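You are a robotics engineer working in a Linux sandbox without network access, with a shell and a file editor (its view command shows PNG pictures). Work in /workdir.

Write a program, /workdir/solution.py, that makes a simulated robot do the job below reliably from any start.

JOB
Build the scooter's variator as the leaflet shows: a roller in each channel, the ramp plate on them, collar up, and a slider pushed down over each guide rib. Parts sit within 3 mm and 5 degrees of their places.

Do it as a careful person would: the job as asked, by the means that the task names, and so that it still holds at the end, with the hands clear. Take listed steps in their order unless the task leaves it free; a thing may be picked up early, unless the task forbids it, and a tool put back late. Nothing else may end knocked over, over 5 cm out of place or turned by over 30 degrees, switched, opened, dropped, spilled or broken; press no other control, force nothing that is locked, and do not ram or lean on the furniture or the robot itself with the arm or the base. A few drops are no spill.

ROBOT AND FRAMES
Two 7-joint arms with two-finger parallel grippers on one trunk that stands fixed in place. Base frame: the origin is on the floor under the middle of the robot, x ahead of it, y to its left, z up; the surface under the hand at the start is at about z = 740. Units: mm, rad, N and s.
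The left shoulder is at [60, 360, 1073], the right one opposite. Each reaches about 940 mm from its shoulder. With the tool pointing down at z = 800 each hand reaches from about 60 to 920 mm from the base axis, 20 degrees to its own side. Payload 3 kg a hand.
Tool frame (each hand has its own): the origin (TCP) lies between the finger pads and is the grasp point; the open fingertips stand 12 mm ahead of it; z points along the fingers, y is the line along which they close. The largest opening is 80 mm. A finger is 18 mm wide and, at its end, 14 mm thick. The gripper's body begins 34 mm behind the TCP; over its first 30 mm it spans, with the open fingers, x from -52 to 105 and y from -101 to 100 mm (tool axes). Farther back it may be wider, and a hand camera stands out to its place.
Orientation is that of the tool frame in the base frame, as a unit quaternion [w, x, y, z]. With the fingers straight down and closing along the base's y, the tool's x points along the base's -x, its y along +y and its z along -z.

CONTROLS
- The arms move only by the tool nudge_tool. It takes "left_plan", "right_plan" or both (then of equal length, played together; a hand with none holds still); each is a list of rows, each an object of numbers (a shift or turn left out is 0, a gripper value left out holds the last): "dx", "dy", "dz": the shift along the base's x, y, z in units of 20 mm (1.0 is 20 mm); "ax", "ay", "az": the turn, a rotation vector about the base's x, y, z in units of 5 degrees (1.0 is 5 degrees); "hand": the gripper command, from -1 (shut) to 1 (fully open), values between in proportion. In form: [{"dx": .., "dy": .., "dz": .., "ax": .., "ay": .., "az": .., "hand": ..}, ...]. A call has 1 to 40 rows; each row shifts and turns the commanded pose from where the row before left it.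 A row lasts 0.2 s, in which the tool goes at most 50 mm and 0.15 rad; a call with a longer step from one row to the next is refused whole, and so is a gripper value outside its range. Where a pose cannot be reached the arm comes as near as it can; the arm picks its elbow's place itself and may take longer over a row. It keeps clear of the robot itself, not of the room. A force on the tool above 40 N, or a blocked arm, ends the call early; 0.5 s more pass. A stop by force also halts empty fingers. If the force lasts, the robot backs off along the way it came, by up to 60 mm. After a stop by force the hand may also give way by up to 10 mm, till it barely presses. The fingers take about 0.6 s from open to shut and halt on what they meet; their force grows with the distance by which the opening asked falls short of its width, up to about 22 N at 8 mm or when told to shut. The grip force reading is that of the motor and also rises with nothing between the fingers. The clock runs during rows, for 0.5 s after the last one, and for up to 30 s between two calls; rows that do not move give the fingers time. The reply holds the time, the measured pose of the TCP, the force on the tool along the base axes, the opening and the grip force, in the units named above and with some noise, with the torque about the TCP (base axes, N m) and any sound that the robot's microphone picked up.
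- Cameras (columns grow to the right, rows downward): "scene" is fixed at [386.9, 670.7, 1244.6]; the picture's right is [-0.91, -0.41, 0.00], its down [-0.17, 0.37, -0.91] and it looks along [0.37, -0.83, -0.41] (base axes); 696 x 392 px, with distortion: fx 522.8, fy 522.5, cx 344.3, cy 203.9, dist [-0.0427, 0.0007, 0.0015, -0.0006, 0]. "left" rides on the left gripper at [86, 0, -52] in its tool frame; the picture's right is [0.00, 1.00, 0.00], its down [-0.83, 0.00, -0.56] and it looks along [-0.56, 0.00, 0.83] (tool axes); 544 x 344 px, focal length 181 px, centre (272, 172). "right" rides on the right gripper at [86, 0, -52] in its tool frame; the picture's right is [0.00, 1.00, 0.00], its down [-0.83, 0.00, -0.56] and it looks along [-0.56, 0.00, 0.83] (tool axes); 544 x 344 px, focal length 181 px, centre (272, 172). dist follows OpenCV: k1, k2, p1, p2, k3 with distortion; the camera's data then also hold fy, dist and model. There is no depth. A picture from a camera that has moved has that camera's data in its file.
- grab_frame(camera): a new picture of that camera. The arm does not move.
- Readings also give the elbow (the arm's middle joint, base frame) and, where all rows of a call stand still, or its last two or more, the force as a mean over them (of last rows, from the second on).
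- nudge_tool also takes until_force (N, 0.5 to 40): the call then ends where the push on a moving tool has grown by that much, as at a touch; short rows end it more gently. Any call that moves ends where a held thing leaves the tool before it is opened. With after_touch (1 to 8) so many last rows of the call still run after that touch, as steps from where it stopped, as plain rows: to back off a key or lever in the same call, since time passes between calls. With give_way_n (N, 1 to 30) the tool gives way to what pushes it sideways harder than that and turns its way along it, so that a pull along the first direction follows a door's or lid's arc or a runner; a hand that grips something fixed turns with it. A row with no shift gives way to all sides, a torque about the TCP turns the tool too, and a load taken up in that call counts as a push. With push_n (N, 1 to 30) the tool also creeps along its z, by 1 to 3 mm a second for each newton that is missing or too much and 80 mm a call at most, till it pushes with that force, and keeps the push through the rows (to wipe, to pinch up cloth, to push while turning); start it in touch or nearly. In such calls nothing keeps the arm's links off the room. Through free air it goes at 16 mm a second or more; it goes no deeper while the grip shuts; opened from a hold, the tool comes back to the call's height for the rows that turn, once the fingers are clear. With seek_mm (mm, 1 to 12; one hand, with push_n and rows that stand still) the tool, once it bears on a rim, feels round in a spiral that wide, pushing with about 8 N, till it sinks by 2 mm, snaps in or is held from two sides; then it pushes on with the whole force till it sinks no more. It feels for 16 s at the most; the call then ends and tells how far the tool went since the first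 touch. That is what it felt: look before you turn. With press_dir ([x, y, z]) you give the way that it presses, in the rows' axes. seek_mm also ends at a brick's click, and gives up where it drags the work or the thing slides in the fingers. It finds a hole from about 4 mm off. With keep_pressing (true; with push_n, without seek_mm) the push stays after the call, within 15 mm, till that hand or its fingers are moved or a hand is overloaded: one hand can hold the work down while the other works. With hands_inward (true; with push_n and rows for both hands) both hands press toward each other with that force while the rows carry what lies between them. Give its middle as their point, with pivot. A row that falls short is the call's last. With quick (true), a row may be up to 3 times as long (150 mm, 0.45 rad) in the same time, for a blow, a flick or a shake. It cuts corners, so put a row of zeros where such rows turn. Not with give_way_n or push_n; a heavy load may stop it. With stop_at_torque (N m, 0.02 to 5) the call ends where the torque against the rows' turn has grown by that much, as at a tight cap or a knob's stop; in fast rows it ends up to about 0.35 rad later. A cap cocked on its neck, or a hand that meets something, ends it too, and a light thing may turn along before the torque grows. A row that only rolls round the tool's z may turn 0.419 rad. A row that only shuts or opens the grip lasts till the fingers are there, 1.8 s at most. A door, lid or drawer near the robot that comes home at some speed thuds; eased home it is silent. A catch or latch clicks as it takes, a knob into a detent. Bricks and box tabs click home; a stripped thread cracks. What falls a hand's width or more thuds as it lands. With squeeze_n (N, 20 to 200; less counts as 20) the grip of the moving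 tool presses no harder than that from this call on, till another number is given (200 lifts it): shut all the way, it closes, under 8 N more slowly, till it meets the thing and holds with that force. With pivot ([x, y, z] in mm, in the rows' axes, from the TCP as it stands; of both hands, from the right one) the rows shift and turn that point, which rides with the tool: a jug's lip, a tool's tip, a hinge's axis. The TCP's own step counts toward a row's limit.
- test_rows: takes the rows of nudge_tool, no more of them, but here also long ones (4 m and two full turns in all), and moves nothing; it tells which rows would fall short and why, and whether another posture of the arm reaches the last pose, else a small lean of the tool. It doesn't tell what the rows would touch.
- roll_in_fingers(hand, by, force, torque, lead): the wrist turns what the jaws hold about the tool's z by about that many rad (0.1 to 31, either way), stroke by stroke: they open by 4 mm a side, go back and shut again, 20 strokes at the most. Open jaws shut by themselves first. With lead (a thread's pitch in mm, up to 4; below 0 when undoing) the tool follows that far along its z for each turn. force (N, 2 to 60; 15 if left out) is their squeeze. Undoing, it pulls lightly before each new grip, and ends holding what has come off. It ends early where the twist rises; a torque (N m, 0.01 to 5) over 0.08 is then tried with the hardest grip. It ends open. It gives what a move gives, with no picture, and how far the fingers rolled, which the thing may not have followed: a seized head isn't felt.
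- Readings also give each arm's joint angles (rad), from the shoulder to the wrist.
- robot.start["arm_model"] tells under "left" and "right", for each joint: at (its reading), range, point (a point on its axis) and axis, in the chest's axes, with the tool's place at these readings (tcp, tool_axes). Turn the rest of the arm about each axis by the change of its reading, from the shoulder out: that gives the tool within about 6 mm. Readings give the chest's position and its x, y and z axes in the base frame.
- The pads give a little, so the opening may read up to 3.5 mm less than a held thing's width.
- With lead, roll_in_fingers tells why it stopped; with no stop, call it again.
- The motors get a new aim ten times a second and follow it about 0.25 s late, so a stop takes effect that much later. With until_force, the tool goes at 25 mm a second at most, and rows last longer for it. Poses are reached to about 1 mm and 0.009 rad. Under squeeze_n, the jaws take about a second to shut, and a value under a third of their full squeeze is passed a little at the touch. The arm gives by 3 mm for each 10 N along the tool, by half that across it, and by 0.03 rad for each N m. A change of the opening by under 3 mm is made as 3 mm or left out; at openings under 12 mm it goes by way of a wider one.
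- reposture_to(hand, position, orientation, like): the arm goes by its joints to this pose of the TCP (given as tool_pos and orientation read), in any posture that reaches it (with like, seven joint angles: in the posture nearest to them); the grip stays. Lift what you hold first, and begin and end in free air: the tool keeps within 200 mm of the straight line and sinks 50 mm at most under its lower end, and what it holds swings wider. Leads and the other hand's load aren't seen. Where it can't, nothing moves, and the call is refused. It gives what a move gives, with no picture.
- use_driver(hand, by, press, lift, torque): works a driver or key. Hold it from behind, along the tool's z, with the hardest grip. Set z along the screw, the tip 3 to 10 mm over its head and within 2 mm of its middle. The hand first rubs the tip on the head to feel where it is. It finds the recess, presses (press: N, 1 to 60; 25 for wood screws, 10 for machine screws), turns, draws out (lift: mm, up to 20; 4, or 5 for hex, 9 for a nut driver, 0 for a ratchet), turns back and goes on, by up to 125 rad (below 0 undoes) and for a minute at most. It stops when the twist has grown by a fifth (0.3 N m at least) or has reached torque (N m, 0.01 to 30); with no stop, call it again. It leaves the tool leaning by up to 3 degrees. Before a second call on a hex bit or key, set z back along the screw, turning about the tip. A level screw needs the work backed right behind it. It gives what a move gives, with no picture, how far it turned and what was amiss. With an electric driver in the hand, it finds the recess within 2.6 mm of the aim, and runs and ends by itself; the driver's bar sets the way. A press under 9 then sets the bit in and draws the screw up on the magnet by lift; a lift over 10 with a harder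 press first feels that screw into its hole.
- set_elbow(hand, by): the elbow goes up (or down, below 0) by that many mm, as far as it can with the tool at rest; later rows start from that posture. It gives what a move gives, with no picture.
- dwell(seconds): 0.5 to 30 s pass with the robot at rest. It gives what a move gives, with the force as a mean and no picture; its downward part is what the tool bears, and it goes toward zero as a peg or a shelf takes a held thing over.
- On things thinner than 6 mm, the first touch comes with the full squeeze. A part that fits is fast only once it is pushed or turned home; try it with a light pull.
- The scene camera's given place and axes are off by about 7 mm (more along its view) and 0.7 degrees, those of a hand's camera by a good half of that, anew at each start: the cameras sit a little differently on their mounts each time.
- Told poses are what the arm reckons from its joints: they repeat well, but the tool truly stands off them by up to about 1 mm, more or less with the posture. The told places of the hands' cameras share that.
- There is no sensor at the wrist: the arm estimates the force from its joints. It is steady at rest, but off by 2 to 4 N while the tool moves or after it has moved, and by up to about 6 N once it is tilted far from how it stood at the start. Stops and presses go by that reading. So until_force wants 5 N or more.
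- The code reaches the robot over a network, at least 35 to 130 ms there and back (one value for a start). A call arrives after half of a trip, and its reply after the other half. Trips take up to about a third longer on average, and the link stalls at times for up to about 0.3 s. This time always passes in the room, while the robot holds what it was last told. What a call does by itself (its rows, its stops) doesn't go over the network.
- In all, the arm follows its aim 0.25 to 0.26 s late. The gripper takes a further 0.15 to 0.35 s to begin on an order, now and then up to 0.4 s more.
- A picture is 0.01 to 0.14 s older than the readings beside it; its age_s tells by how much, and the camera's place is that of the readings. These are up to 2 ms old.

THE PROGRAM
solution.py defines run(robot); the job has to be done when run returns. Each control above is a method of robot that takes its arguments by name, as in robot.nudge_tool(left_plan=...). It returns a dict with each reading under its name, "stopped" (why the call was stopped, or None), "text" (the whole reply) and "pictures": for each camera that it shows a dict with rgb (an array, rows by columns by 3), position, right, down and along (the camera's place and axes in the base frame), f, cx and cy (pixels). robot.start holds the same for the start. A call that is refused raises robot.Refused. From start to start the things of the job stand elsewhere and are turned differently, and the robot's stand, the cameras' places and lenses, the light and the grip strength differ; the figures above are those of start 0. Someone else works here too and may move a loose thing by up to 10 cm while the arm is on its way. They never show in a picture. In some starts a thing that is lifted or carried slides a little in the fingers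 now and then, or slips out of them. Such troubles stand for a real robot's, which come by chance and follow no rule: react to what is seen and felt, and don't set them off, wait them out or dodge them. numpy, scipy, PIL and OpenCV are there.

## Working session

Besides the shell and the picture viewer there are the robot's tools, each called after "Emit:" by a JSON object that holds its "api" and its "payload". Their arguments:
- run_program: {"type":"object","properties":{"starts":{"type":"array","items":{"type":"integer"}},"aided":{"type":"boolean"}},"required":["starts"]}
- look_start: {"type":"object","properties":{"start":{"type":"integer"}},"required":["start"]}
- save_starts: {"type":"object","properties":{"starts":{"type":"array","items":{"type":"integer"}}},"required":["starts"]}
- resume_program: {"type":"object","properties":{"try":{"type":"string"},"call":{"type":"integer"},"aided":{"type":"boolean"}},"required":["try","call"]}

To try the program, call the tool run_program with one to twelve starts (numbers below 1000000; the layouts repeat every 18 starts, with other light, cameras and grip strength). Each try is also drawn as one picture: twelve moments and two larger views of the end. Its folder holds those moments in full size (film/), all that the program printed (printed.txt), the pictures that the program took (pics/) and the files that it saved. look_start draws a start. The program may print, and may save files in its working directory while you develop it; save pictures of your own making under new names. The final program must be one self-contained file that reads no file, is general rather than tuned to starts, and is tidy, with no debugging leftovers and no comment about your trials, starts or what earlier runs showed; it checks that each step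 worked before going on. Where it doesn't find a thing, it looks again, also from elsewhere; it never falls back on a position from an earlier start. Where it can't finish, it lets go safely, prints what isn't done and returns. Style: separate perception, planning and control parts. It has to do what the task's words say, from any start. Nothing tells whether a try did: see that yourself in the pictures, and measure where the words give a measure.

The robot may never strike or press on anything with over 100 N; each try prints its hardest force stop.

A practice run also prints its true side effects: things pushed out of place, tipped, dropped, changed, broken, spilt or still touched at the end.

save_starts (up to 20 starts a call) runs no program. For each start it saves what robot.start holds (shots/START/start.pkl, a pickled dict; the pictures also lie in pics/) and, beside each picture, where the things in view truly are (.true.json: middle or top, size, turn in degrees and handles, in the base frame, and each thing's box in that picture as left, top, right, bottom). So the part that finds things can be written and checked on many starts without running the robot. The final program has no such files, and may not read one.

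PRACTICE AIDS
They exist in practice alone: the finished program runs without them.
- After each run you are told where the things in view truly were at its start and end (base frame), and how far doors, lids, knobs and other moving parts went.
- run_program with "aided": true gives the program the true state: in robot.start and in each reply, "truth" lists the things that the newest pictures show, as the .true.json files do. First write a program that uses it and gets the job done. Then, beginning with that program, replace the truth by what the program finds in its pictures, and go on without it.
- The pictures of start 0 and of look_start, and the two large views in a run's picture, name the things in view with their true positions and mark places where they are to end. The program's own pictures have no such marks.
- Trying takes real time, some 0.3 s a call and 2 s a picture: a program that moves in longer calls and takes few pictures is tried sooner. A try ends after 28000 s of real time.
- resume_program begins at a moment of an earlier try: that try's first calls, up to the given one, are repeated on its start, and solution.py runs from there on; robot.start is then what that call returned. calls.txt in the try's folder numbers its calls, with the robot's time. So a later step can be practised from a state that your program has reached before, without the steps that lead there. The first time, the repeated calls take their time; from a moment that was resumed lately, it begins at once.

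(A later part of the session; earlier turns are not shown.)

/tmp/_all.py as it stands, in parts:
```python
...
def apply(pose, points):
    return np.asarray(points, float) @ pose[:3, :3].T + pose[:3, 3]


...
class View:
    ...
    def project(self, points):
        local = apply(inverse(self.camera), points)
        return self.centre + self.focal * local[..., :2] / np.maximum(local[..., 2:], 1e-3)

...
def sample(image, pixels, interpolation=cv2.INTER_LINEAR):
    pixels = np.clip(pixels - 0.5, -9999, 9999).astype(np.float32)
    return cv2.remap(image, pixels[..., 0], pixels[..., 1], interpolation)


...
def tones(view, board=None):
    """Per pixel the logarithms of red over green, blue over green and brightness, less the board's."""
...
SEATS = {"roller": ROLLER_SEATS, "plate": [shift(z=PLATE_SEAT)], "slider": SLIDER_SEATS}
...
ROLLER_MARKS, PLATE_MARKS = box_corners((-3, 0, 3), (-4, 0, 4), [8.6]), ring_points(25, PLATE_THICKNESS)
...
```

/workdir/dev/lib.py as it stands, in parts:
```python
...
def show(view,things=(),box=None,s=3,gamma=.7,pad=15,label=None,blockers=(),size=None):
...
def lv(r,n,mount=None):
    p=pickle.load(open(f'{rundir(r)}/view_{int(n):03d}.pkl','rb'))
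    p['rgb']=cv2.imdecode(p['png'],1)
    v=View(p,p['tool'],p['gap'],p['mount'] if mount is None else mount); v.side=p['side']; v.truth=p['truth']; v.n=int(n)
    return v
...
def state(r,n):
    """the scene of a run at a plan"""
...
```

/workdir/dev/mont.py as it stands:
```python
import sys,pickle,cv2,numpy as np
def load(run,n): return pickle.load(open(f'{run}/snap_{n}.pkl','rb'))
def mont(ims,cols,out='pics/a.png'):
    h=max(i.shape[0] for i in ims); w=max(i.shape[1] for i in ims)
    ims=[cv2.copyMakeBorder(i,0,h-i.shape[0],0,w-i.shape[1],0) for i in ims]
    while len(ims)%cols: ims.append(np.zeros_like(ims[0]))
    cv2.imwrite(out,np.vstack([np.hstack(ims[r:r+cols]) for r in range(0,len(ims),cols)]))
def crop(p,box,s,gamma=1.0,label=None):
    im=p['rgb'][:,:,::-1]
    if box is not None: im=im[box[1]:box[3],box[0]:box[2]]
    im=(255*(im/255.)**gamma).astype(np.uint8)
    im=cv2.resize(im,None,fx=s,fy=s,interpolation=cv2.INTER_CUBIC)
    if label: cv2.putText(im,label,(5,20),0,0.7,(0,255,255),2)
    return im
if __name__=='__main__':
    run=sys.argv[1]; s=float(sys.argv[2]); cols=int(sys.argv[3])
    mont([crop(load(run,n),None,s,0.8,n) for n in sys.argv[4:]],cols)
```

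```bash
cd /workdir && cat src/70_control.py src/80_job.py; cat dev/hook.py dev/hook2.py dev/hook3.py
```

```text
# --------------------------------------------------------------------------------------
# Control
# --------------------------------------------------------------------------------------

ROW_KEYS, MOST_ROWS, ROW_TURN = ("dx", "dy", "dz", "ax", "ay", "az"), 40, 0.14
EMPTY_STEP, LOADED_STEP, LEAST_GAP = 35.0, 20.0, 4.0


@dataclass
class Load:
    kind: str
    held: np.ndarray        # its pose in the tool frame
    home: np.ndarray        # a pose in which it can be set down


class Arm:
    """One arm with its gripper and its camera."""

    def __init__(self, robot, side):
        self.robot, self.side, self.readings = robot, side, robot.start
        self.aim, self.mount, self.load = self.pose, NOMINAL_MOUNT, None

    @property
    def pose(self):
        w, x, y, z = self.readings[f"{self.side}_orientation"]
        pose = shift(*self.readings[f"{self.side}_tool_pos"])
        pose[:3, :3] = Rotation.from_quat([x, y, z, w]).as_matrix()
        return pose

    @property
    def gap(self):
        return self.readings[f"{self.side}_finger_gap"]

    def rows_through(self, poses, step):
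        """Rows that lead through these poses and halt at the last, which becomes the aim."""
        rows = []
        for pose in poses:
            slide, spin = pose[:3, 3] - self.aim[:3, 3], rotation_between(self.aim, pose)
            count = int(max(np.linalg.norm(slide) / step, np.linalg.norm(spin) / ROW_TURN)) + 1
            rows += [dict(zip(ROW_KEYS, np.r_[slide / 20, np.degrees(spin) / 5] / count)) for _ in range(count)]
            self.aim = pose
        return rows + [{}]

    def play(self, rows, **options):
        """Plays the rows, and tells why they were stopped if they were."""
        for first in range(0, len(rows), MOST_ROWS):
            try:
                self.readings = self.robot.nudge_tool(**{f"{self.side}_plan": rows[first:first + MOST_ROWS]}, **options)
            except self.robot.Refused as refusal:
                self.aim = self.pose
                raise Setback(f"the {self.side} arm refused: {refusal}") from None
            stopped = self.readings["stopped"]
            if self.load and (self.gap < LEAST_GAP or "left the tool" in str(stopped)):
                self.aim, lost, self.load = self.pose, self.load, None
                raise Setback(f"the {lost.kind} slipped out of the fingers")
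            if stopped:
                self.aim = self.pose
                return stopped
        return None

    def move(self, *poses, step=6.0, **options):
        return self.play(self.rows_through(poses, step), **options)

    def follow(self, path, goal, gap=None):
        """Goes up to the path, sets the opening, goes along the path, and comes down gently to the goal."""
        self.aim = self.pose
        rows = self.rows_through(path[:1], 20.0)
        if gap is not None and abs(gap - self.gap) > 2:
            rows += [{"hand": float(gap / 40 - 1)}, {}]
        stopped = self.play(rows + self.rows_through(path[1:], LOADED_STEP if self.load else EMPTY_STEP))
        for _ in range(2):
            if not stopped and not self.is_at(goal, 2.0):
                self.aim = self.pose
                stopped = self.move(goal, until_force=10)
        self.aim = self.pose
        if stopped or not self.is_at(goal, 3.0):
            raise Setback(f"the {self.side} arm did not get there ({stopped or 'out of reach'})")

    def is_at(self, goal, tolerance):
        return (np.linalg.norm((self.pose - goal)[:3, 3]) < tolerance
                and np.linalg.norm(rotation_between(self.pose, goal)) < tolerance / 100)

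    def rise(self, height, step=6.0, **options):
        return self.move(shift(z=height) @ self.aim, step=step, **options)

    def settle_at(self, goal, tolerance):
        """Comes to the goal, and hunts about it till it is that exact along the closing line."""
        bias = np.zeros(3)
        for wander in (0, 0, 0.6, -0.6, 0.3, -0.9, 0.9, -0.3):
            stopped = self.move(shift(*(bias + wander * unit(goal[:3, 0] * [1, 1, 0]))) @ goal, until_force=8)
            if stopped or not self.is_at(goal, 4.0):
                raise Setback(f"the {self.side} hand was held up ({stopped or 'out of reach'})")
            miss = (goal - self.pose)[:3, 3]
            if abs(miss @ goal[:3, 1]) <= tolerance and np.linalg.norm(miss) < 1.3:
                break
            bias = np.clip(bias + 0.6 * miss, -2, 2)
        self.aim = shift(*-miss) @ goal

    def shut(self):
        self.play([{"hand": -1.0}, {}, {}])

    def release(self):
        """Opens the fingers by just enough to free what they hold."""
        self.load = None
        self.play([{"hand": min((self.gap + FINGER_PLAY + 0.5) / 40 - 1, 1.0)}, {}, {}])

    def look(self):
        self.readings = self.robot.dwell(seconds=0.5)
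        picture = self.robot.grab_frame(camera=self.side)["pictures"][self.side]
        axes = np.eye(4)
        axes[:3, :3] = Rotation.from_matrix(np.transpose([picture[k] for k in ("right", "down", "along")])).as_matrix()
        return View(picture, moved_to(axes @ inverse(NOMINAL_MOUNT), self.pose[:3, 3]), self.gap, self.mount,
                    self.side)


# --------------------------------------------------------------------------------------
# The job
# --------------------------------------------------------------------------------------

PARKED = {"left": tool_pose((440, 300, 1060), 0), "right": tool_pose((440, -300, 1060), 0)}
UNSEEN_BENCH = [block(box_corners((500, 1300), (-800, 800), (700, 850)))]
SURVEY_SHIFTS = ((0, 0), (-25, 70), (15, -70))
HOVER, MOST_SETBACKS, MOST_IN_A_ROW, MOST_CARRIES = 25.0, 30, 8, 70
PRESS_DEPTH, WIGGLE_RADII = 4.5, (0, 1.2, 1.2, 2.2, 1.2, 1.2, 0)


class Job:
    def __init__(self, robot):
        self.arms = {side: Arm(robot, side) for side in SIDES}
        self.scene, self.surveys, self.carries = None, 0, 0

    # Getting about

    def terrain(self):
        return self.scene.terrain() if self.scene else Terrain(UNSEEN_BENCH)

    def park(self, arm):
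        if apart(arm.aim[:3, 3], PARKED[arm.side][:3, 3]) > 20:
            arm.follow(plan_path(arm.side, arm.aim, PARKED[arm.side], self.terrain(), [arm.gap]), PARKED[arm.side])

    def travel(self, arm, goal, gap=None):
        """Takes one hand to the goal, with the other out of the way."""
        for other in self.arms.values():
            if other is not arm:
                self.park(other)
        load = load_points(arm.load.kind, arm.load.held) if arm.load else None
        arm.follow(plan_path(arm.side, arm.aim, goal, self.terrain(), [arm.gap, gap or arm.gap], load), goal, gap)

    def look_from(self, side, tool):
        self.travel(self.arms[side], tool, WIDEST)
        return self.arms[side].look()

    def busy_side(self):
        return max(SIDES, key=lambda side: self.arms[side].aim[0, 3])

    # Taking stock

    def survey(self, board):
        """Views of the whole board from in front and from behind, taken from other places each time."""
        dx, dy = SURVEY_SHIFTS[self.surveys % len(SURVEY_SHIFTS)]
        self.surveys += 1
        stations = [(board[0, 3] + x + dx, board[1, 3] + y + dy, roll, lean)
                    for x, roll, lean, ys in ((-110, 0, -20, (-190, 0, 190)), (86, 180, -25, (190, 0, -190))) for y in ys]
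        return [self.look_from(side, camera_pose((x, y, board[2, 3] + 196), roll, lean))
                for side in sorted(SIDES, key=lambda side: side != self.busy_side())
                for x, y, roll, lean in stations if (y >= 0) == (side == "left")]

    def explore(self):
        """Finds the work place, and how the cameras sit on the hands."""
        dx, dy = SURVEY_SHIFTS[self.surveys % len(SURVEY_SHIFTS)]
        views = [self.look_from(side, camera_pose((600 + dx, y + dy, 1060), 0, -15)) for side, y in zip(SIDES, (150, -150))]
        try:
            views += self.survey(find_board(views))
        except Setback:
            self.surveys += 1
            raise
        for arm in self.arms.values():
            own = [view for view in views if view.side == arm.side]
            arm.mount, support = calibrate_mount(own)
            if support < LEAST_SUPPORT:
                raise Setback(f"the {arm.side} camera does not show the fingers")
            for view in own:
                view.mount = arm.mount
        self.scene = Scene(views)
        return views

    def inspect(self):
        """Looks into the pulley from above, from both sides of its post, and checks the seats."""
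        scene, side, views = self.scene, self.busy_side(), []
        for offset in (-28, 28) if side == "right" else (28, -28):
            eye = scene.pulley[:3, 3] + (0, offset, RIM_TOP + 105)
            views.append(self.look_from(side, plan_top_view(side, self.arms[side].aim, eye, scene.terrain(), WIDEST)))
        scene.refit_pulley(views)
        scene.check_seats(views)
        return views

    def examine(self):
        """Looks closely at the parts that are known only roughly; those that are not there are forgotten."""
        scene = self.scene
        while rough := [part for part in scene.loose if not part.exact]:
            part = min(rough, key=lambda part: apart(part.pose[:3, 3], self.arms[self.busy_side()].aim[:3, 3]))
            side, tools = plan_looks(part.middle, scene.terrain(), scene.things(part),
                                     {side: arm.aim for side, arm in self.arms.items()}, WIDEST)
            views = [self.look_from(side, tool) for tool in tools]
            if not views:
                part.exact = True
                continue
            if not scene.refine(part, views):
                scene.loose.remove(part)
            for other in rough:
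                if other is not part and scene.shown_closely(other, views):
                    scene.refine(other, views)

    def take_stock(self):
        """Finds all the parts; if some are missing, it looks again from elsewhere."""
        for _ in SURVEY_SHIFTS:
            from_above = self.inspect() if self.scene else None
            views = self.survey(self.scene.board) if self.scene else self.explore()
            self.scene.find_loose(views)
            self.examine()
            for kind in filter(self.scene.missing, LOOKS):
                from_above = from_above or self.inspect()
                self.scene.find_fallen(kind, from_above)
            if not any(map(self.scene.missing, SEATS)):
                return

    # Handling

    def pick(self, arm, leg):
        """Comes down beside or over the part, takes it, and lifts it."""
        part, way_out = leg.part, shift(*leg.way_out)
        part.exact = False
        self.travel(arm, shift(z=HOVER) @ way_out @ leg.picking_pose, leg.opening)
        if not self.scene.confirm(part, arm.look()):
            raise Setback(f"the {part.kind} is no longer where it was")
        arm.settle_at(shift(z=14) @ way_out @ leg.picking_pose, 0.5)
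        if arm.rise(-14, step=3, until_force=8):
            raise Setback(f"the hand touched something on its way down to the {part.kind}")
        entry = arm.aim
        try:
            if any(leg.way_out) and arm.move(inverse(way_out) @ entry, step=3, until_force=8):
                raise Setback(f"the hand touched something on its way in to the {part.kind}")
            self.grip(arm, leg)
        finally:
            if any(leg.way_out):
                arm.move(shift(z=2) @ entry, step=3)
        self.lift(arm, 15)

    def lift(self, arm, height):
        """Lifts the load; if it is stuck, or takes the pulley along, it is lowered again and let go."""
        kind = arm.load.kind
        slide = way_from_eaves(apply(arm.pose, load_points(kind, arm.load.held)), self.scene.pulley)
        if slide.any():
            arm.move(shift(*slide + 2 * UP) @ arm.aim, step=3, until_force=10)
        start = arm.pose
        over_pulley = self.scene.in_pulley(Part(kind, start @ arm.load.held))
        if arm.rise(height, step=3, until_force=7) or (over_pulley and not self.sight_pulley(arm)):
            arm.move(start, step=2, until_force=12)
            arm.release()
            raise Setback(f"the {kind} is stuck")

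    def sight_pulley(self, arm):
        """Looks past the load at the pulley, and tells whether it shows as it should."""
        view = arm.look()
        return self.scene.refit_pulley([view], [(SHAPES[arm.load.kind], view.tool @ arm.load.held)])

    def grip(self, arm, leg):
        part = leg.part
        arm.shut()
        if arm.gap < LEAST_GAP or (leg.seat is not None and abs(arm.gap - leg.width) > 2.5):
            arm.release()
            raise Setback(f"the fingers did not get hold of the {part.kind}")
        held = inverse(leg.grasp)
        held[[0, 2], 3] = (inverse(arm.pose) @ part.pose)[[0, 2], 3]
        arm.load = Load(part.kind, held, leg.target if leg.seat is None else part.pose @ leg.turn)
        self.scene.loose.remove(part)

    def aim_at_seat(self, arm, leg, height):
        """Brings the part over its seat and looks; gives the tool's pose for any offset of the part from there."""
        scene, kind, held = self.scene, arm.load.kind, arm.load.held
        seat = SEATS[kind][leg.seat]
        tool = inverse(scene.pulley @ seat) @ leg.target @ inverse(held)
        self.travel(arm, shift(z=height) @ scene.pulley @ seat @ tool)
        if not self.sight_pulley(arm):
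            raise Setback("the pulley does not show as it should")
        return lambda outward=0.0, up=0.0: scene.pulley @ seat @ shift(outward, 0, up) @ tool

    def seat_roller(self, arm, leg):
        over = self.aim_at_seat(arm, leg, 14)
        arm.settle_at(over(up=5), 0.25)
        if arm.rise(-5, step=1, until_force=8):
            raise Setback("the roller did not enter its channel")

    def seat_plate(self, arm, leg):
        over = self.aim_at_seat(arm, leg, 45)
        arm.settle_at(over(up=18), 0.4)
        if not arm.rise(-14, step=2, until_force=8):
            arm.rise(-8, step=0.7, until_force=6)
        if not self.work_down(arm, over(), 2.5):
            raise Setback("the plate did not go down onto the rollers")

    def seat_slider(self, arm, leg):
        """The slider comes down a little inside of the rib, moves out onto it, and is pushed home."""
        over = self.aim_at_seat(arm, leg, 35)
        arm.settle_at(over(-2.5, 22), 0.4)
        if arm.rise(-11, step=1.5, until_force=8):
            raise Setback("the slider did not go over its rib")
        arm.move(shift(*(over(2.4) - over())[:3, 3]) @ arm.aim, step=1)
        arm.rise(-15, step=1, until_force=12)
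        if not self.work_down(arm, over(), 1.0):
            raise Setback("the slider did not go down its rib")

    def work_down(self, arm, home, tolerance):
        """Presses the part down; where it catches short of home, the hand circles a little. Tells if it got there."""
        def at_height(z):
            return moved_to(arm.aim, [*arm.aim[:2, 3], z])

        for radius in WIGGLE_RADII:
            before = arm.pose[2, 3]
            pressing = at_height(before - PRESS_DEPTH)
            circle = ring_points(radius, 0, 9, 0, 359) if radius and before > home[2, 3] + tolerance else []
            arm.move(pressing, *(shift(*offset) @ pressing for offset in circle), pressing, step=1)
            if is_home := before - PRESS_DEPTH / 2 < arm.pose[2, 3] < home[2, 3] + tolerance:
                break
        arm.move(at_height(arm.pose[2, 3]))
        return is_home

    def set_down(self, arm):
        """Puts the load on its resting place and lets go."""
        load = arm.load
        goal = shift(z=0.3) @ load.home @ inverse(load.held)
        self.travel(arm, shift(z=15) @ goal)
        arm.settle_at(shift(z=8) @ goal, 0.5)
        arm.rise(-8, step=1, until_force=6)
        self.scene.loose.append(Part(load.kind, load.home))
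        arm.release()
        arm.rise(30)

    def carry(self, leg):
        arm, kind = self.arms[leg.side], leg.part.kind
        self.pick(arm, leg)
        if leg.seat is None:
            self.set_down(arm)
            return
        {"roller": self.seat_roller, "plate": self.seat_plate, "slider": self.seat_slider}[kind](arm, leg)
        arm.release()
        arm.rise(30)
        if not self.scene.check_seat(kind, leg.seat, [arm.look()]):
            self.inspect()
            if (kind, leg.seat) not in self.scene.seated:
                raise Setback(f"the {kind} does not sit in its place")

    def withdraw(self, arm):
        """Frees a hand after a setback: what it holds goes back, or else down onto whatever is under it."""
        with contextlib.suppress(Setback):
            if arm.load:
                arm.rise(3, step=1)
                self.lift(arm, 22)
                self.set_down(arm)
        if arm.load:
            arm.load = None
            arm.move(moved_to(arm.pose, np.append(arm.pose[:2, 3], BENCH_HEIGHT)), step=4, until_force=6)
            arm.release()
        if arm.aim[2, 3] < BENCH_HEIGHT + 110:
            arm.rise(25, step=3)

    # The whole

    def assemble(self):
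        """Carries part after part, in the leaflet's order, and looks over each stage before the next."""
        self.take_stock()
        scene = self.scene
        while kind := next(iter(self.undone()), None):
            self.carries += 1
            if self.carries > MOST_CARRIES or not scene.parts(kind):
                raise Setback(f"no {kind} is to be had")
            leg = plan_leg(kind, scene)
            self.carry(leg)
            self.examine()
            if scene.in_pulley(leg.part) or not scene.free_seats(kind):
                self.inspect()

    def undone(self):
        """For each kind of part, how many are not in their places."""
        counts = {kind: len(self.scene.free_seats(kind) if self.scene else SEATS[kind]) for kind in SEATS}
        return {kind: count for kind, count in counts.items() if count}

    def work(self):
        """Builds, and begins anew from what it sees after each setback, as long as that leads somewhere."""
        left = []
        while len(left) < MOST_SETBACKS and (len(left) < MOST_IN_A_ROW or left[-1] < left[-MOST_IN_A_ROW]):
            try:
                return self.assemble()
            except Setback as setback:
                print(f"Setback: {setback}.")
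                left.append(sum(self.undone().values()))
            for arm in self.arms.values():
                with contextlib.suppress(Setback):
                    self.withdraw(arm)


def run(robot):
    job = Job(robot)
    job.work()
    for arm in job.arms.values():
        with contextlib.suppress(Setback):
            job.park(arm)
    undone = ", ".join(f"{count} of {len(SEATS[kind])} {kind}(s)" for kind, count in job.undone().items())
    print(f"Not done; these are not in their places: {undone}." if undone else "The variator is built.")


# ---- development only ----
import pickle, time, re, warnings
warnings.simplefilter("ignore")
def desc(T):
    return np.round(T[:3,3],1).tolist(),np.round(Rotation.from_matrix(T[:3,:3]).as_euler('ZYX',degrees=True),1).tolist()
class Spy:
    def __init__(s, robot):
        s._r = robot; s.start = robot.start; s.Refused = robot.Refused; s.n = 0; s.log = open('trace.txt', 'w'); s.truth = {}
    def __getattr__(s, name):
        f = getattr(s._r, name)
        def call(**kw):
            r = f(**kw); s.n += 1
            if name in ('nudge_tool',):
                for side in SIDES:
                    if side + '_plan' in kw:
                        rows = kw[side + '_plan']
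                        d = [round(20 * sum(q.get(k, 0) for q in rows), 1) for k in ('dx', 'dy', 'dz')]
                        hand = [round((q['hand'] + 1) * 40, 1) for q in rows if 'hand' in q]
                        extra = [l for l in r['text'].split('\n') if not re.match(r'(time|left|right|chest|stopped|stops)[ _:]', l)]
                        s.log.write(f"  #{s.n} t{r['time']} {side[0]} n{len(rows)} d{[float(x) for x in d]} {hand or ''} { {k: v for k, v in kw.items() if 'plan' not in k} or ''} -> {r[side + '_tool_pos']} F{r[side + '_ft_force']} gap {r[side + '_finger_gap']} {r[side + '_finger_force']} {(r['stopped'] or '').split(';')[0]} {extra or ''}\n")
            if name == 'test_rows': s.log.write(f"  #{s.n} test {r['text'][:200]}\n")
            if r.get('truth') and name == 'grab_frame': s.truth = r['truth']
            s.log.flush()
            return r
        return call
SPY = [None]
def note(*a):
    SPY[0].log.write(' '.join(str(x) for x in a) + '\n'); SPY[0].log.flush()
_look = Arm.look
def _spy_look(self):
    v = _look(self)
    n = SPY[0].n
    pickle.dump(dict(png=cv2.imencode('.png', v.rgb)[1], f=v.focal, cx=v.centre[0], cy=v.centre[1], tool=v.tool, gap=v.gap, mount=v.mount, side=self.side, truth=SPY[0].truth), open(f'view_{n:03d}.pkl', 'wb'))
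    note(f'  #{n} look', self.side, np.round(v.tool[:3,3],1), 'roll %.0f lean %.0f' % (yaw_of(v.tool @ turn('y',180)), lean_of(v.tool)), 'gap', self.gap)
    return v
Arm.look = _spy_look


def _wrap(owner,name,fmt):
    f=getattr(owner,name) if owner else globals()[name]
    def g(*a,**k):
        t=time.process_time()
        try: r=f(*a,**k)
        except Setback as e:
            note('!!',name,e); raise
        dt=time.process_time()-t
        m=fmt(r,*a,**k)
        if m: note(name,m,'(%.1fs)'%dt if dt>1.5 else '')
        return r
    if owner: setattr(owner,name,g)
    else: globals()[name]=g
def _state(sc): 
    return dict(board=sc.board,pulley=sc.pulley,loose=[(p.kind,p.pose,p.exact) for p in sc.loose],seated=sc.seated,stands=[('c' if s is CRADLE else s.corners[0],p) for s,p in sc.stands])
_pl=plan_leg
def plan_leg(kind,sc):
    pickle.dump(_state(sc),open(f'state_{SPY[0].n:03d}.pkl','wb')); return _pl(kind,sc)
def _leg(l,kind,sc):
    return f'=== {kind} {l.side} w{l.width:.0f} aside {l.aside:.0f} from {desc(l.part.pose)} seat {l.seat} cost {l.cost:.1f} lean {lean_of(l.picking_pose):.0f}->{lean_of(l.target@l.grasp):.0f} target {np.round(l.target[:3,3])} way {np.round(l.way_out)}'
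_wrap(None,'plan_leg',_leg)
_wrap(None,'calibrate_mount',lambda r,v:f'{desc(inverse(NOMINAL_MOUNT)@r[0])} {r[1]:.2f}')
_wrap(Scene,'find_loose',lambda r,s,*v:str([(p.kind[0],np.round(p.pose[:3,3]).astype(int).tolist(),int(p.exact)) for p in s.loose]))
_wrap(Scene,'refine',lambda r,s,p,v:f'{p.kind} {r} {desc(p.pose)}')
_fit=fit_shape; LASTFIT=[None]
def fit_shape(*a,**k):
    LASTFIT[0]=_fit(*a,**k); return LASTFIT[0]
_wrap(Scene,'refit_pulley',lambda r,s,*a:f'{r} {desc(s.pulley)} sup {LASTFIT[0].support:.2f}')
_wrap(Scene,'fit_in_seat',lambda r,s,k,n,v:f'{k} {n} {desc(inverse(s.pulley@SEATS[k][n])@r[0].pose)} sup {r[0].support:.2f} len {r[0].length:.0f} col {r[1]:.2f}')
_wrap(Job,'grip',lambda r,s,arm,leg:f'found {desc(leg.part.pose)} held {desc(arm.load.held)} plan {desc(inverse(leg.grasp))[0]}')
def _aim(r,s,arm,leg,h):
    v=LAST[0]; k=leg.part.kind; held=arm.load.held
    f=fit_shape(SHAPES[k],v.tool@held,[v],(2,.3,2,2,6,2),frame=v.tool)
    pickle.dump(dict(held=held,kind=k,seat=leg.seat,**_state(s.scene)),open(f'held_{SPY[0].n:03d}.pkl','wb'))
    return f'in hand {desc(inverse(v.tool)@f.pose@inverse(held)@shift(*held[:3,3]))} vs {desc(held)[0]} sup {f.support:.2f}'
_wrap(Job,'aim_at_seat',_aim)
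_wrap(Job,'work_down',lambda r,s,arm,home,t:f'{r} {(arm.pose-home)[:3,3].round(1)}')
_wrap(Scene,'confirm',lambda r,s,p,v:f'{r} {desc(p.pose)} sup {LASTFIT[0].support:.2f}')
for _n in ('assemble','inspect','take_stock'): _wrap(Job,_n,lambda r,*a:'done')
LAST=[None]
_wrap(Arm,'look',lambda r,s:LAST.__setitem__(0,r))
_wrap(Scene,'find_fallen',lambda r,s,k,v:f'{k} {[desc(p.pose) for p in s.loose if s.in_pulley(p)]}')
MOST_IN_A_ROW=5
_run=run
def run(robot):
    SPY[0]=Spy(robot); t=time.time()
    _run(SPY[0])
    print('calls',SPY[0].n,'real %.0f'%(time.time()-t),'cpu %.0f'%time.process_time())


# ---- development only: lets parts fall on purpose, to practise the recovery ----
_follow=Arm.follow
JOB=[None]
_init=Job.__init__
def _jinit(s,r): _init(s,r); JOB[0]=s
Job.__init__=_jinit
SEATING=[False]
_aim2=Job.aim_at_seat
def _daim(s,*a):
    SEATING[0]=True
    try: return _aim2(s,*a)
    finally: SEATING[0]=False
Job.aim_at_seat=_daim
def _dfollow(self,path,goal,gap=None):
    if self.load and SEATING[0] and DROPS.get(self.load.kind):
        k=self.load.kind; d=DROPS[k].pop(0)
        if d is None: return _follow(self,path,goal,gap)
        self.aim=self.pose
        rows=self.rows_through(path[:1],20.0); p=self.aim[:3,3].copy()
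        more=self.rows_through(path[1:],LOADED_STEP)
        at=p+20*np.cumsum([[r.get(a,0) for a in ('dx','dy','dz')] for r in more],0)
        i=int(np.abs(np.hypot(*(at-goal[:3,3])[:,:2].T)-d).argmin())
        more=more[:i+1]+[{},dict(hand=float((self.gap+8)/40-1)),{},{}]; self.load=None
        self.play(rows+more+[{}]); self.aim=self.pose
        note('** dropped',k,'about',np.round(at[i]))
        raise Setback('dropped on purpose')
    return _follow(self,path,goal,gap)
Arm.follow=_dfollow
def _truth(r,s):
    return 'truth '+str([(t['name'].split()[-1 if 'roller' not in t['name'] else 0][0],[int(x) for x in t['centre']]) for t in SPY[0].truth if 'centre' in t and 'variator' not in t['name']])+' loose '+str([(p.kind[0],np.round(p.pose[:3,3]).astype(int).tolist()) for p in s.scene.loose])+' seated '+str(len(s.scene.seated))
_wrap(Job,'take_stock',_truth)
_assemble=Job.assemble
def _dassemble(s):
    try: return _assemble(s)
    except Setback as e:
        if 'to be had' in str(e) or 'no way' in str(e): print('gave up:',e); return
        raise
Job.assemble=_dassemble
```

```bash
cd /workdir && cat dev/lib.py dev/sub.py dev/tr.sh dev/sum.sh dev/t25.py dev/t24.py; ls runs; ls runs/024*; ls dev
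```

```text
import os; os.environ["OMP_NUM_THREADS"]=os.environ["OPENBLAS_NUM_THREADS"]="1"
import glob,pickle,os,sys,json
_src=''.join(open(f).read() for f in sorted(glob.glob('/workdir/src/[0-8]*.py')))
open('/tmp/_all.py','w').write(_src)
exec(compile(_src,'/tmp/_all.py','exec'))
from mont import mont
def oldview(run,n,mount=None):
    p=pickle.load(open(f'/workdir/runs/{run}/snap_{n}.pkl','rb'))
    C=np.eye(4); C[:3,:3]=Rotation.from_matrix(np.stack([p['right'],p['down'],p['along']],1)).as_matrix()
    T=moved_to(C@inverse(NOMINAL_MOUNT),p['pose'][0])
    return View(p,T,p['gap'],NOMINAL_MOUNT if mount is None else mount)
def show(view,things=(),box=None,s=3,gamma=.7,pad=15,label=None,blockers=(),size=None):
    pts=[seen_edges(view,sh,po,blockers if sh is not view.fingers else None)[1] for sh,po in things]
    al=np.vstack(pts) if pts else np.zeros((0,2))
    if box is None: box=np.r_[np.maximum(al.min(0)-pad,0),al.max(0)+pad].astype(int) if len(al) else [0,0,544,344]
    box=np.array(box)
    im=view.rgb[box[1]:box[3],box[0]:box[2],::-1]
    if size: s=size/max(im.shape[:2])
    im=cv2.resize((255*(im/255.)**gamma).astype(np.uint8),None,fx=s,fy=s,interpolation=cv2.INTER_CUBIC)
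    for a in al: cv2.circle(im,tuple(((a-box[:2])*s).astype(int)),1,(0,0,255),-1)
    if label: cv2.putText(im,str(label),(3,14),0,0.5,(0,255,255),1)
    return im
def ortho(view,c,half,s,gamma=0.7,U=(0,-1,0),V=(-1,0,0),grid=5):
    n=int(2*half*s); g=(np.arange(n)+.5)/s-half
    X=np.array(c,float)+g[None,:,None]*np.array(U)+g[:,None,None]*np.array(V)
    im=sample(view.rgb[:,:,::-1].copy(),view.project(X),cv2.INTER_CUBIC)
    im=(255*(im/255.)**gamma).astype(np.uint8)
    for a in np.arange(-(half//grid)*grid,half+1,grid):
        for b in np.arange(-(half//grid)*grid,half+1,grid):
            cv2.circle(im,(int((a+half)*s),int((b+half)*s)),1,(0,0,255),-1)
    return im
def desc(T):
    return np.round(T[:3,3],2).tolist(),np.round(Rotation.from_matrix(T[:3,:3]).as_euler('ZYX',degrees=True),1).tolist()
def rundir(r):
    a=str(r).split('_')
    return glob.glob(f'/workdir/runs/{int(a[0]):03d}_start'+(a[1] if len(a)>1 else '*'))[0]
def lv(r,n,mount=None):
    p=pickle.load(open(f'{rundir(r)}/view_{int(n):03d}.pkl','rb'))
    p['rgb']=cv2.imdecode(p['png'],1)
    v=View(p,p['tool'],p['gap'],p['mount'] if mount is None else mount); v.side=p['side']; v.truth=p['truth']; v.n=int(n)
    return v
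def ids(r): return sorted(int(f[-7:-4]) if f[-8]=='_' else int(f[-8:-4]) for f in glob.glob(f'{rundir(r)}/view_*.pkl'))
def survey_dir(s): return f"{10 if s in (5,8) else 11 if s<10 else 12}_{s}"
def load_survey(s):
    r=survey_dir(s); truth,mounts=pickle.load(open(rundir(r)+'/state.pkl','rb'))
    V=[lv(r,n) for n in ids(r)]
    for v in V: v.mount=mounts[v.side]
    yp=max(t['centre'][1] for t in truth if 'roller' in t['name'])-205
    return V[:8],V[8:],truth,yp
def state(r,n):
    """the scene of a run at a plan"""
    I=ids(r); V=[lv(r,i) for i in I[:8]]; M={}
    for i in I[8:]:
        v=lv(r,i); M.setdefault(v.side,v.mount)
        if len(M)==2: break
    for v in V: v.mount=M.get(v.side,v.mount)
    sc=Scene(V); st=pickle.load(open(f'{rundir(r)}/state_{n:03d}.pkl','rb'))
    sc.pulley=st['pulley']; sc.seated=st['seated']; sc.loose=[Part(*p) for p in st['loose']]
    sc.stands=[(CRADLE,p) if isinstance(s,str) else block(s,p) for s,p in st['stands']]
    return sc
def holds(part,sc,k=2):
    import time
    t=time.time(); H=sorted(tight_holds(part,sc),key=lambda l:l.cost); print(part.kind,desc(part.pose),len(H),'%.1fs'%(time.time()-t),flush=True)
    for l in H[:k]:
        T=l.picking_pose
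        print('   ',l.side,'cost %.1f w %.1f aside %.1f'%(l.cost,l.width,l.aside),np.round(Rotation.from_matrix(T[:3,:3]*[-1,1,-1]).as_euler('ZYX',degrees=True)),apply(inverse(T),part.pose[:3,3]).round(1),'spare %.1f'%(spare_reach(l.side,T)),l.way_out.round(),flush=True)
    return H
def sub(p,a,b,cnt=1):
    p='/workdir/'+p
    s=open(p).read(); assert a in s,(p,a); open(p,'w').write(s.replace(a,b,cnt))
def between(p,a,b,new):
    p='/workdir/'+p
    s=open(p).read(); i=s.index(a); j=s.index(b,i) if b else len(s); open(p,'w').write(s[:i]+new+s[j:])
#!/bin/bash
# short trace of a run: no plain moves, looks or empty-seat fits
grep -v "^  #.* look \|fit_in_seat.*col 0.00\|^inspect\|^calibrate" /workdir/runs/$1*/trace.txt | awk '!/^  #/ || /stopped|hand/' | cut -c1-${2:-250}
#!/bin/bash
# very short trace of a run
for d in /workdir/runs/$1*; do echo "## $d"; cat $d/printed.txt | cut -c1-200; grep "^plan_leg\|^!!\|^\*\*\|^work_down\|^find_fallen\|^refine.*False\|^refit_pulley False\|^confirm False\|stopped" $d/trace.txt | grep -v "^!! assemble" | sed 's/plan_leg === //; s/-0\.0/0/g; s/, 0\.0/, 0/g; s/aside 0 //; s/way \[[-0. ]*\]//; s/the force on the tool changed by as much as was asked//' | cut -c1-${2:-190}; done
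from t24 import *
def cases(r):
    L=open(rundir(r)+'/trace.txt').read().split('\n'); looks=[]; out=[]; insp=False
    for l in L:
        m=re.match(r'  #(\d+) look',l)
        if m: looks.append(int(m.group(1))); insp=False
        if l.startswith('refit_pulley'): insp=True
        m=re.match(r'fit_in_seat slider (\d).* len (\d+) col (\S+)',l)
        if m: out.append((looks[-2:] if insp else looks[-1:],int(m.group(1)),float(m.group(3))))
    return out
def is_dark(im): return (1-is_gold(im))*ramp(im[...,2],0.1,-0.1)
G=box_corners(np.arange(-16,6,0.7),np.arange(-18,18.1,0.7),[0])
def marks(margin):
    return G[((G[:,0]<-4.85-margin)|(np.abs(G[:,1])>6.65+margin))&(np.hypot(G[:,0]+38.3,G[:,1])<44)]
if __name__=='__main__':
  res=[]
  for r in ('21_3','22_23','22_28','22_29','22_34'):
    sc=Scene.__new__(Scene); sc.board=state(r,int(sorted(glob.glob(rundir(r)+'/state_*'))[0][-7:-4])).board
    for ns,k,col in cases(r):
        sc.pulley=pulley_at(r,ns[-1]); sc.seated={('plate',0):SEATS['plate'][0]}; V=[lv(r,n) for n in ns]
        fit,_=sc.fit_in_seat('slider',k,V); seat=sc.pulley@SLIDER_SEATS[k]; row=[]
        for pose,skin,mg in ((seat,0.7,0.5),(seat,1.0,0.8),(fit.pose,0.7,0.5)):
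            M=apply(seat,marks(mg)); vs=[]
            for v in V:
                b=inverse(pose); keep=SLIDER.blocks(apply(b,M),apply(b,v.eye),skin)&~v.hidden(M+[0,0,1],sc.assembly())
                vs.append(is_dark(sample(tones(v,sc.board),v.project(M)[None]))[0,keep])
            vs=np.concatenate(vs); row.append((round(float(vs.mean()),2) if len(vs) else -1,len(vs)))
        res.append((row[0][0],f'{r} {ns} s{k} sup {fit.support:.2f} col {col:.2f} {row}'))
  for a,b in sorted(res): print(b)
from lib import *
import re
def pulley_at(r,n):
    """pulley pose that the run believed at view n (first refit logged after it, or the last before)"""
    L=open(rundir(r)+'/trace.txt').read().split('\n'); last=None; cur=0
    for l in L:
        m=re.match(r'  #(\d+) ',l)
        if m: cur=int(m.group(1))
        if cur>n: break
        m=re.match(r'refit_pulley \w+ \((\[.*?\]), (\[.*?\])\)',l)
        if m: last=shift(*eval(m.group(1)))@turn('z',eval(m.group(2))[0])
    return last
def prev(r,n): I=ids(r); return I[I.index(n)-1]
if __name__=='__main__':
    ims=[]
    for r,n,k in (('22_23',269,0),('22_23',276,0),('22_23',374,0),('22_23',415,2),('22_23',321,0),('22_29',259,2),('22_29',450,0),('22_29',266,1),('22_34',226,1),('22_34',226,0),('22_28',233,0),('22_29',286,1)):
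        P=pulley_at(r,n)
        for m in ((prev(r,n),n)):
            v=lv(r,m); c=v.project((P@SLIDER_SEATS[k])[:3,3]+[0,0,4]).astype(int)
            box=np.clip([c[0]-30,c[1]-30,c[0]+30,c[1]+30],0,999)
            ims.append(show(v,[],box,4,label=f'{r[3:]} {m} s{k}',gamma=.7))
    mont(ims,6,'/tmp/a.png')
002_start0
003_start0
004_start0
005_start0
006_start0
007_start0
008_start0
009_start5
009_start8
010_start5
010_start8
011_start0
011_start1
011_start2
011_start3
011_start4
011_start6
011_start7
011_start9
012_start10
012_start11
012_start12
012_start13
012_start14
012_start15
012_start16
012_start17
013_start11
014_start0
015_start0
016_start0
016_start3
017_start3
018_start3
019_start3
020_start3
021_start3
022_start23
022_start28
022_start29
022_start34
023_start28
024_start28
calls.txt
film
film.png
held_199.pkl
held_220.pkl
held_260.pkl
pics
printed.txt
solution.py
state_065.pkl
state_109.pkl
state_153.pkl
state_188.pkl
state_209.pkl
state_230.pkl
state_249.pkl
trace.txt
view_003.pkl
view_007.pkl
view_011.pkl
view_015.pkl
view_019.pkl
view_023.pkl
view_028.pkl
view_032.pkl
view_035.pkl
view_038.pkl
view_041.pkl
view_044.pkl
view_049.pkl
view_052.pkl
view_055.pkl
view_058.pkl
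view_062.pkl
view_065.pkl
view_068.pkl
view_078.pkl
view_082.pkl
view_085.pkl
view_088.pkl
view_092.pkl
view_095.pkl
view_098.pkl
view_101.pkl
view_105.pkl
view_109.pkl
view_112.pkl
view_122.pkl
view_126.pkl
view_130.pkl
view_133.pkl
view_136.pkl
view_139.pkl
view_143.pkl
view_146.pkl
view_150.pkl
view_153.pkl
view_156.pkl
view_165.pkl
view_169.pkl
view_172.pkl
view_175.pkl
view_178.pkl
view_181.pkl
view_185.pkl
view_188.pkl
view_192.pkl
view_199.pkl
view_209.pkl
view_213.pkl
view_220.pkl
view_230.pkl
view_234.pkl
view_246.pkl
view_249.pkl
view_253.pkl
view_260.pkl
view_271.pkl
view_275.pkl
view_279.pkl
ba.py
ba2.py
base.py
e.py
e1.py
e10.py
e2.py
e3.py
e4.py
e5.py
e6.py
e7.py
e8.py
e9.py
efit.py
fitf.py
fitf2.py
fitp.py
fitp2.py
fitq.py
fits.py
geo.py
hook.py
hook2.py
hook3.py
lib.py
mont.py
pul.pkl
pul2.pkl
rect.py
sub.py
sum.sh
t.py
t10.py
t11.py
t12.py
t13.py
t14.py
t15.py
t16.py
t17.py
t18.py
t2.py
t20.py
t21.py
t22.py
t23.py
t24.py
t25.py
t26.py
t27.py
t28.py
t3.py
t4.py
t5.py
t6.py
t7.py
t8.py
t9.py
tr.sh
v.py
```

```bash
cd /workdir && grep -n "fit_in_seat plate\|refit_pulley\| look " runs/024_start28/trace.txt | grep -B3 "fit_in_seat plate" | cut -c1-200 | tail -60; cat dev/t28.py
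```

```text
52:  #62 look right [779.  -67.4 821.9] roll -75 lean -35 gap 80.1
54:  #65 look right [720.6  56.1 830.4] roll 150 lean -25 gap 80.1
55:refit_pulley True ([768.8, -0.3, 753.8], [59.6, 0.0, 0.0]) sup 0.63 
56:fit_in_seat plate 0 ([0.5, 0.4, 2.4], [-0.4, 1.7, 0.2]) sup 0.36 len 671 col 0.00 
--
83:  #78 look right [712.5 -28.4 830.2] roll -180 lean -25 gap 79.6
86:  #82 look right [712.9  27.7 829.7] roll -180 lean -25 gap 79.6
87:refit_pulley True ([768.7, -0.1, 754.0], [59.7, 0.0, 0.0]) sup 0.67 
88:fit_in_seat plate 0 ([0.3, 0.6, 2.3], [-0.6, 0.8, -0.6]) sup 0.37 len 690 col 0.00 
--
135:  #122 look right [713.1 -27.8 829.3] roll 180 lean -25 gap 80.1
138:  #126 look right [712.7  27.9 829.9] roll -180 lean -25 gap 80.1
139:refit_pulley True ([769.1, -0.2, 754.9], [59.7, 0.0, 0.0]) sup 0.68 
140:fit_in_seat plate 0 ([-0.6, -0.1, 2.2], [-2.5, -0.2, 0.9]) sup 0.36 len 695 col 0.00 
--
186:  #165 look right [713.2 -27.7 830.6] roll -180 lean -25 gap 80.1
189:  #169 look right [713.2  27.8 831. ] roll -180 lean -25 gap 80.1
190:refit_pulley True ([769.1, -0.0, 755.0], [59.6, 0.0, 0.0]) sup 0.31 (2.1s)
191:fit_in_seat plate 0 ([-0.5, 0.5, -0.2], [0.2, 0.4, -0.3]) sup 0.76 len 1300 col 0.41 
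--
310:  #275 look left [715.   42.  831.5] roll 165 lean -25 gap 79.6
313:  #279 look left [715.3 -42.4 831.2] roll -165 lean -25 gap 79.6
314:refit_pulley True ([769.2, 0.2, 754.7], [59.6, 0.0, 0.0]) sup 0.57 
315:fit_in_seat plate 0 ([-0.5, 0.1, -0.6], [-0.0, -0.3, 0.4]) sup 0.71 len 907 col 0.57 
from t20 import *
out=[]
for s in list(range(18))+[None]:
    V=load_survey(s)[0] if s is not None else [lv(23,n) for n in ids(23)[:8]]
    b=find_board(V); ov=Overview(V,b,b[:2,3],(300,560))
    out.append([(round(m,2),bool(on_board(b,p,0))) for p,m in ov.peaks(ov.vote(is_grey,b[2,3]+45),100,0.2) if on_board(b,p,0)])
print(out)
```

```bash
cd /workdir/dev && cat > t29.py <<'E'
from lib import *
ims=[]
sc=state(24,188)
for n in (165,169,275,279):
    v=lv(24,n); c=v.project(sc.pulley[:3,3]+[0,0,55]).astype(int)
    box=np.clip([c[0]-110,c[1]-100,c[0]+110,c[1]+100],0,999)
    ims.append(show(v,[],box,2,label=n,gamma=1))
    t=tones(v,sc.board); m=sample(t,v.project(apply(sc.pulley@SEATS['plate'][0],PLATE_MARKS))[None])[0]
    print(n,np.round(m[::2],2).tolist())
    print(sample(v.rgb,v.project(apply(sc.pulley@SEATS['plate'][0],PLATE_MARKS))[None])[0][::2].tolist())
mont(ims,2,'/tmp/a.png')
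E
python t29.py
```

```text
165 [[-0.009999999776482582, -0.41999998688697815, 0.10999999940395355], [-0.009999999776482582, -0.4000000059604645, 0.11999999731779099], [-0.20000000298023224, -0.03999999910593033, 0.41999998688697815], [-0.18000000715255737, -0.09000000357627869, 0.38999998569488525], [-0.1899999976158142, -0.05000000074505806, 0.4099999964237213], [-0.14000000059604645, -0.15000000596046448, 0.3400000035762787], [-0.2199999988079071, 0.15000000596046448, 0.49000000953674316], [-0.20000000298023224, 0.0, 0.4300000071525574], [-0.029999999329447746, -0.36000001430511475, 0.17000000178813934], [0.029999999329447746, -0.5099999904632568, -0.15000000596046448], [0.009999999776482582, -0.4399999976158142, 0.009999999776482582], [0.019999999552965164, -0.49000000953674316, -0.12999999523162842]]
[[216, 177, 79], [219, 179, 83], [231, 229, 152], [231, 225, 143], [231, 226, 149], [230, 214, 127], [229, 231, 186], [229, 226, 157], [223, 186, 89], [176, 137, 55], [201, 159, 70], [178, 140, 58]]
169 [[-0.07999999821186066, -0.25999999046325684, 0.2800000011920929], [-0.10000000149011612, -0.20999999344348907, 0.3100000023841858], [-0.20999999344348907, 0.23999999463558197, 0.5299999713897705], [-0.1599999964237213, -0.12999999523162842, 0.3700000047683716], [-0.20999999344348907, 0.20999999344348907, 0.5199999809265137], [-0.11999999731779099, -0.1899999976158142, 0.33000001311302185], [-0.20999999344348907, 0.20000000298023224, 0.5199999809265137], [-0.03999999910593033, -0.3400000035762787, 0.20000000298023224], [-0.12999999523162842, -0.1899999976158142, 0.33000001311302185], [0.029999999329447746, -0.47999998927116394, -0.0], [-0.05000000074505806, -0.3100000023841858, 0.23000000417232513], [0.019999999552965164, -0.4699999988079071, 0.009999999776482582]]
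[[247, 217, 116], [247, 221, 124], [244, 245, 218], [245, 233, 142], [246, 247, 212], [245, 225, 129], [246, 246, 211], [240, 201, 99], [245, 227, 130], [214, 168, 70], [242, 207, 105], [216, 171, 73]]
275 [[-0.0, -0.4000000059604645, 0.25], [-0.07999999821186066, -0.25999999046325684, 0.4000000059604645], [-0.20999999344348907, 0.15000000596046448, 0.6299999952316284], [-0.12999999523162842, -0.18000000715255737, 0.46000000834465027], [-0.20000000298023224, 0.009999999776482582, 0.5699999928474426], [-0.0, -0.4000000059604645, 0.25], [-0.15000000596046448, -0.14000000059604645, 0.49000000953674316], [0.029999999329447746, -0.44999998807907104, 0.09000000357627869], [0.009999999776482582, -0.41999998688697815, 0.20999999344348907], [0.029999999329447746, -0.49000000953674316, -0.029999999329447746], [0.019999999552965164, -0.44999998807907104, 0.1599999964237213], [0.029999999329447746, -0.46000000834465027, 0.03999999910593033]]
[[236, 193, 90], [248, 219, 119], [248, 252, 208], [248, 230, 134], [248, 248, 177], [236, 194, 90], [251, 238, 146], [208, 165, 73], [230, 186, 85], [186, 147, 62], [222, 177, 78], [198, 157, 68]]
279 [[0.009999999776482582, -0.4300000071525574, 0.10000000149011612], [-0.0, -0.4099999964237213, 0.18000000715255737], [-0.1599999964237213, -0.12999999523162842, 0.4399999976158142], [-0.20000000298023224, -0.03999999910593033, 0.5099999904632568], [-0.18000000715255737, -0.07000000029802322, 0.49000000953674316], [-0.1599999964237213, -0.10999999940395355, 0.46000000834465027], [-0.20999999344348907, 0.10999999940395355, 0.5600000023841858], [-0.14000000059604645, -0.17000000178813934, 0.41999998688697815], [0.009999999776482582, -0.4399999976158142, 0.12999999523162842], [0.029999999329447746, -0.5, -0.1599999964237213], [0.019999999552965164, -0.49000000953674316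, -0.05000000074505806], [0.029999999329447746, -0.49000000953674316, -0.15000000596046448]]
[[207, 166, 75], [220, 179, 82], [236, 227, 139], [237, 237, 160], [238, 234, 153], [238, 229, 143], [238, 241, 190], [236, 222, 130], [214, 172, 75], [164, 130, 54], [183, 145, 60], [165, 131, 54]]
```

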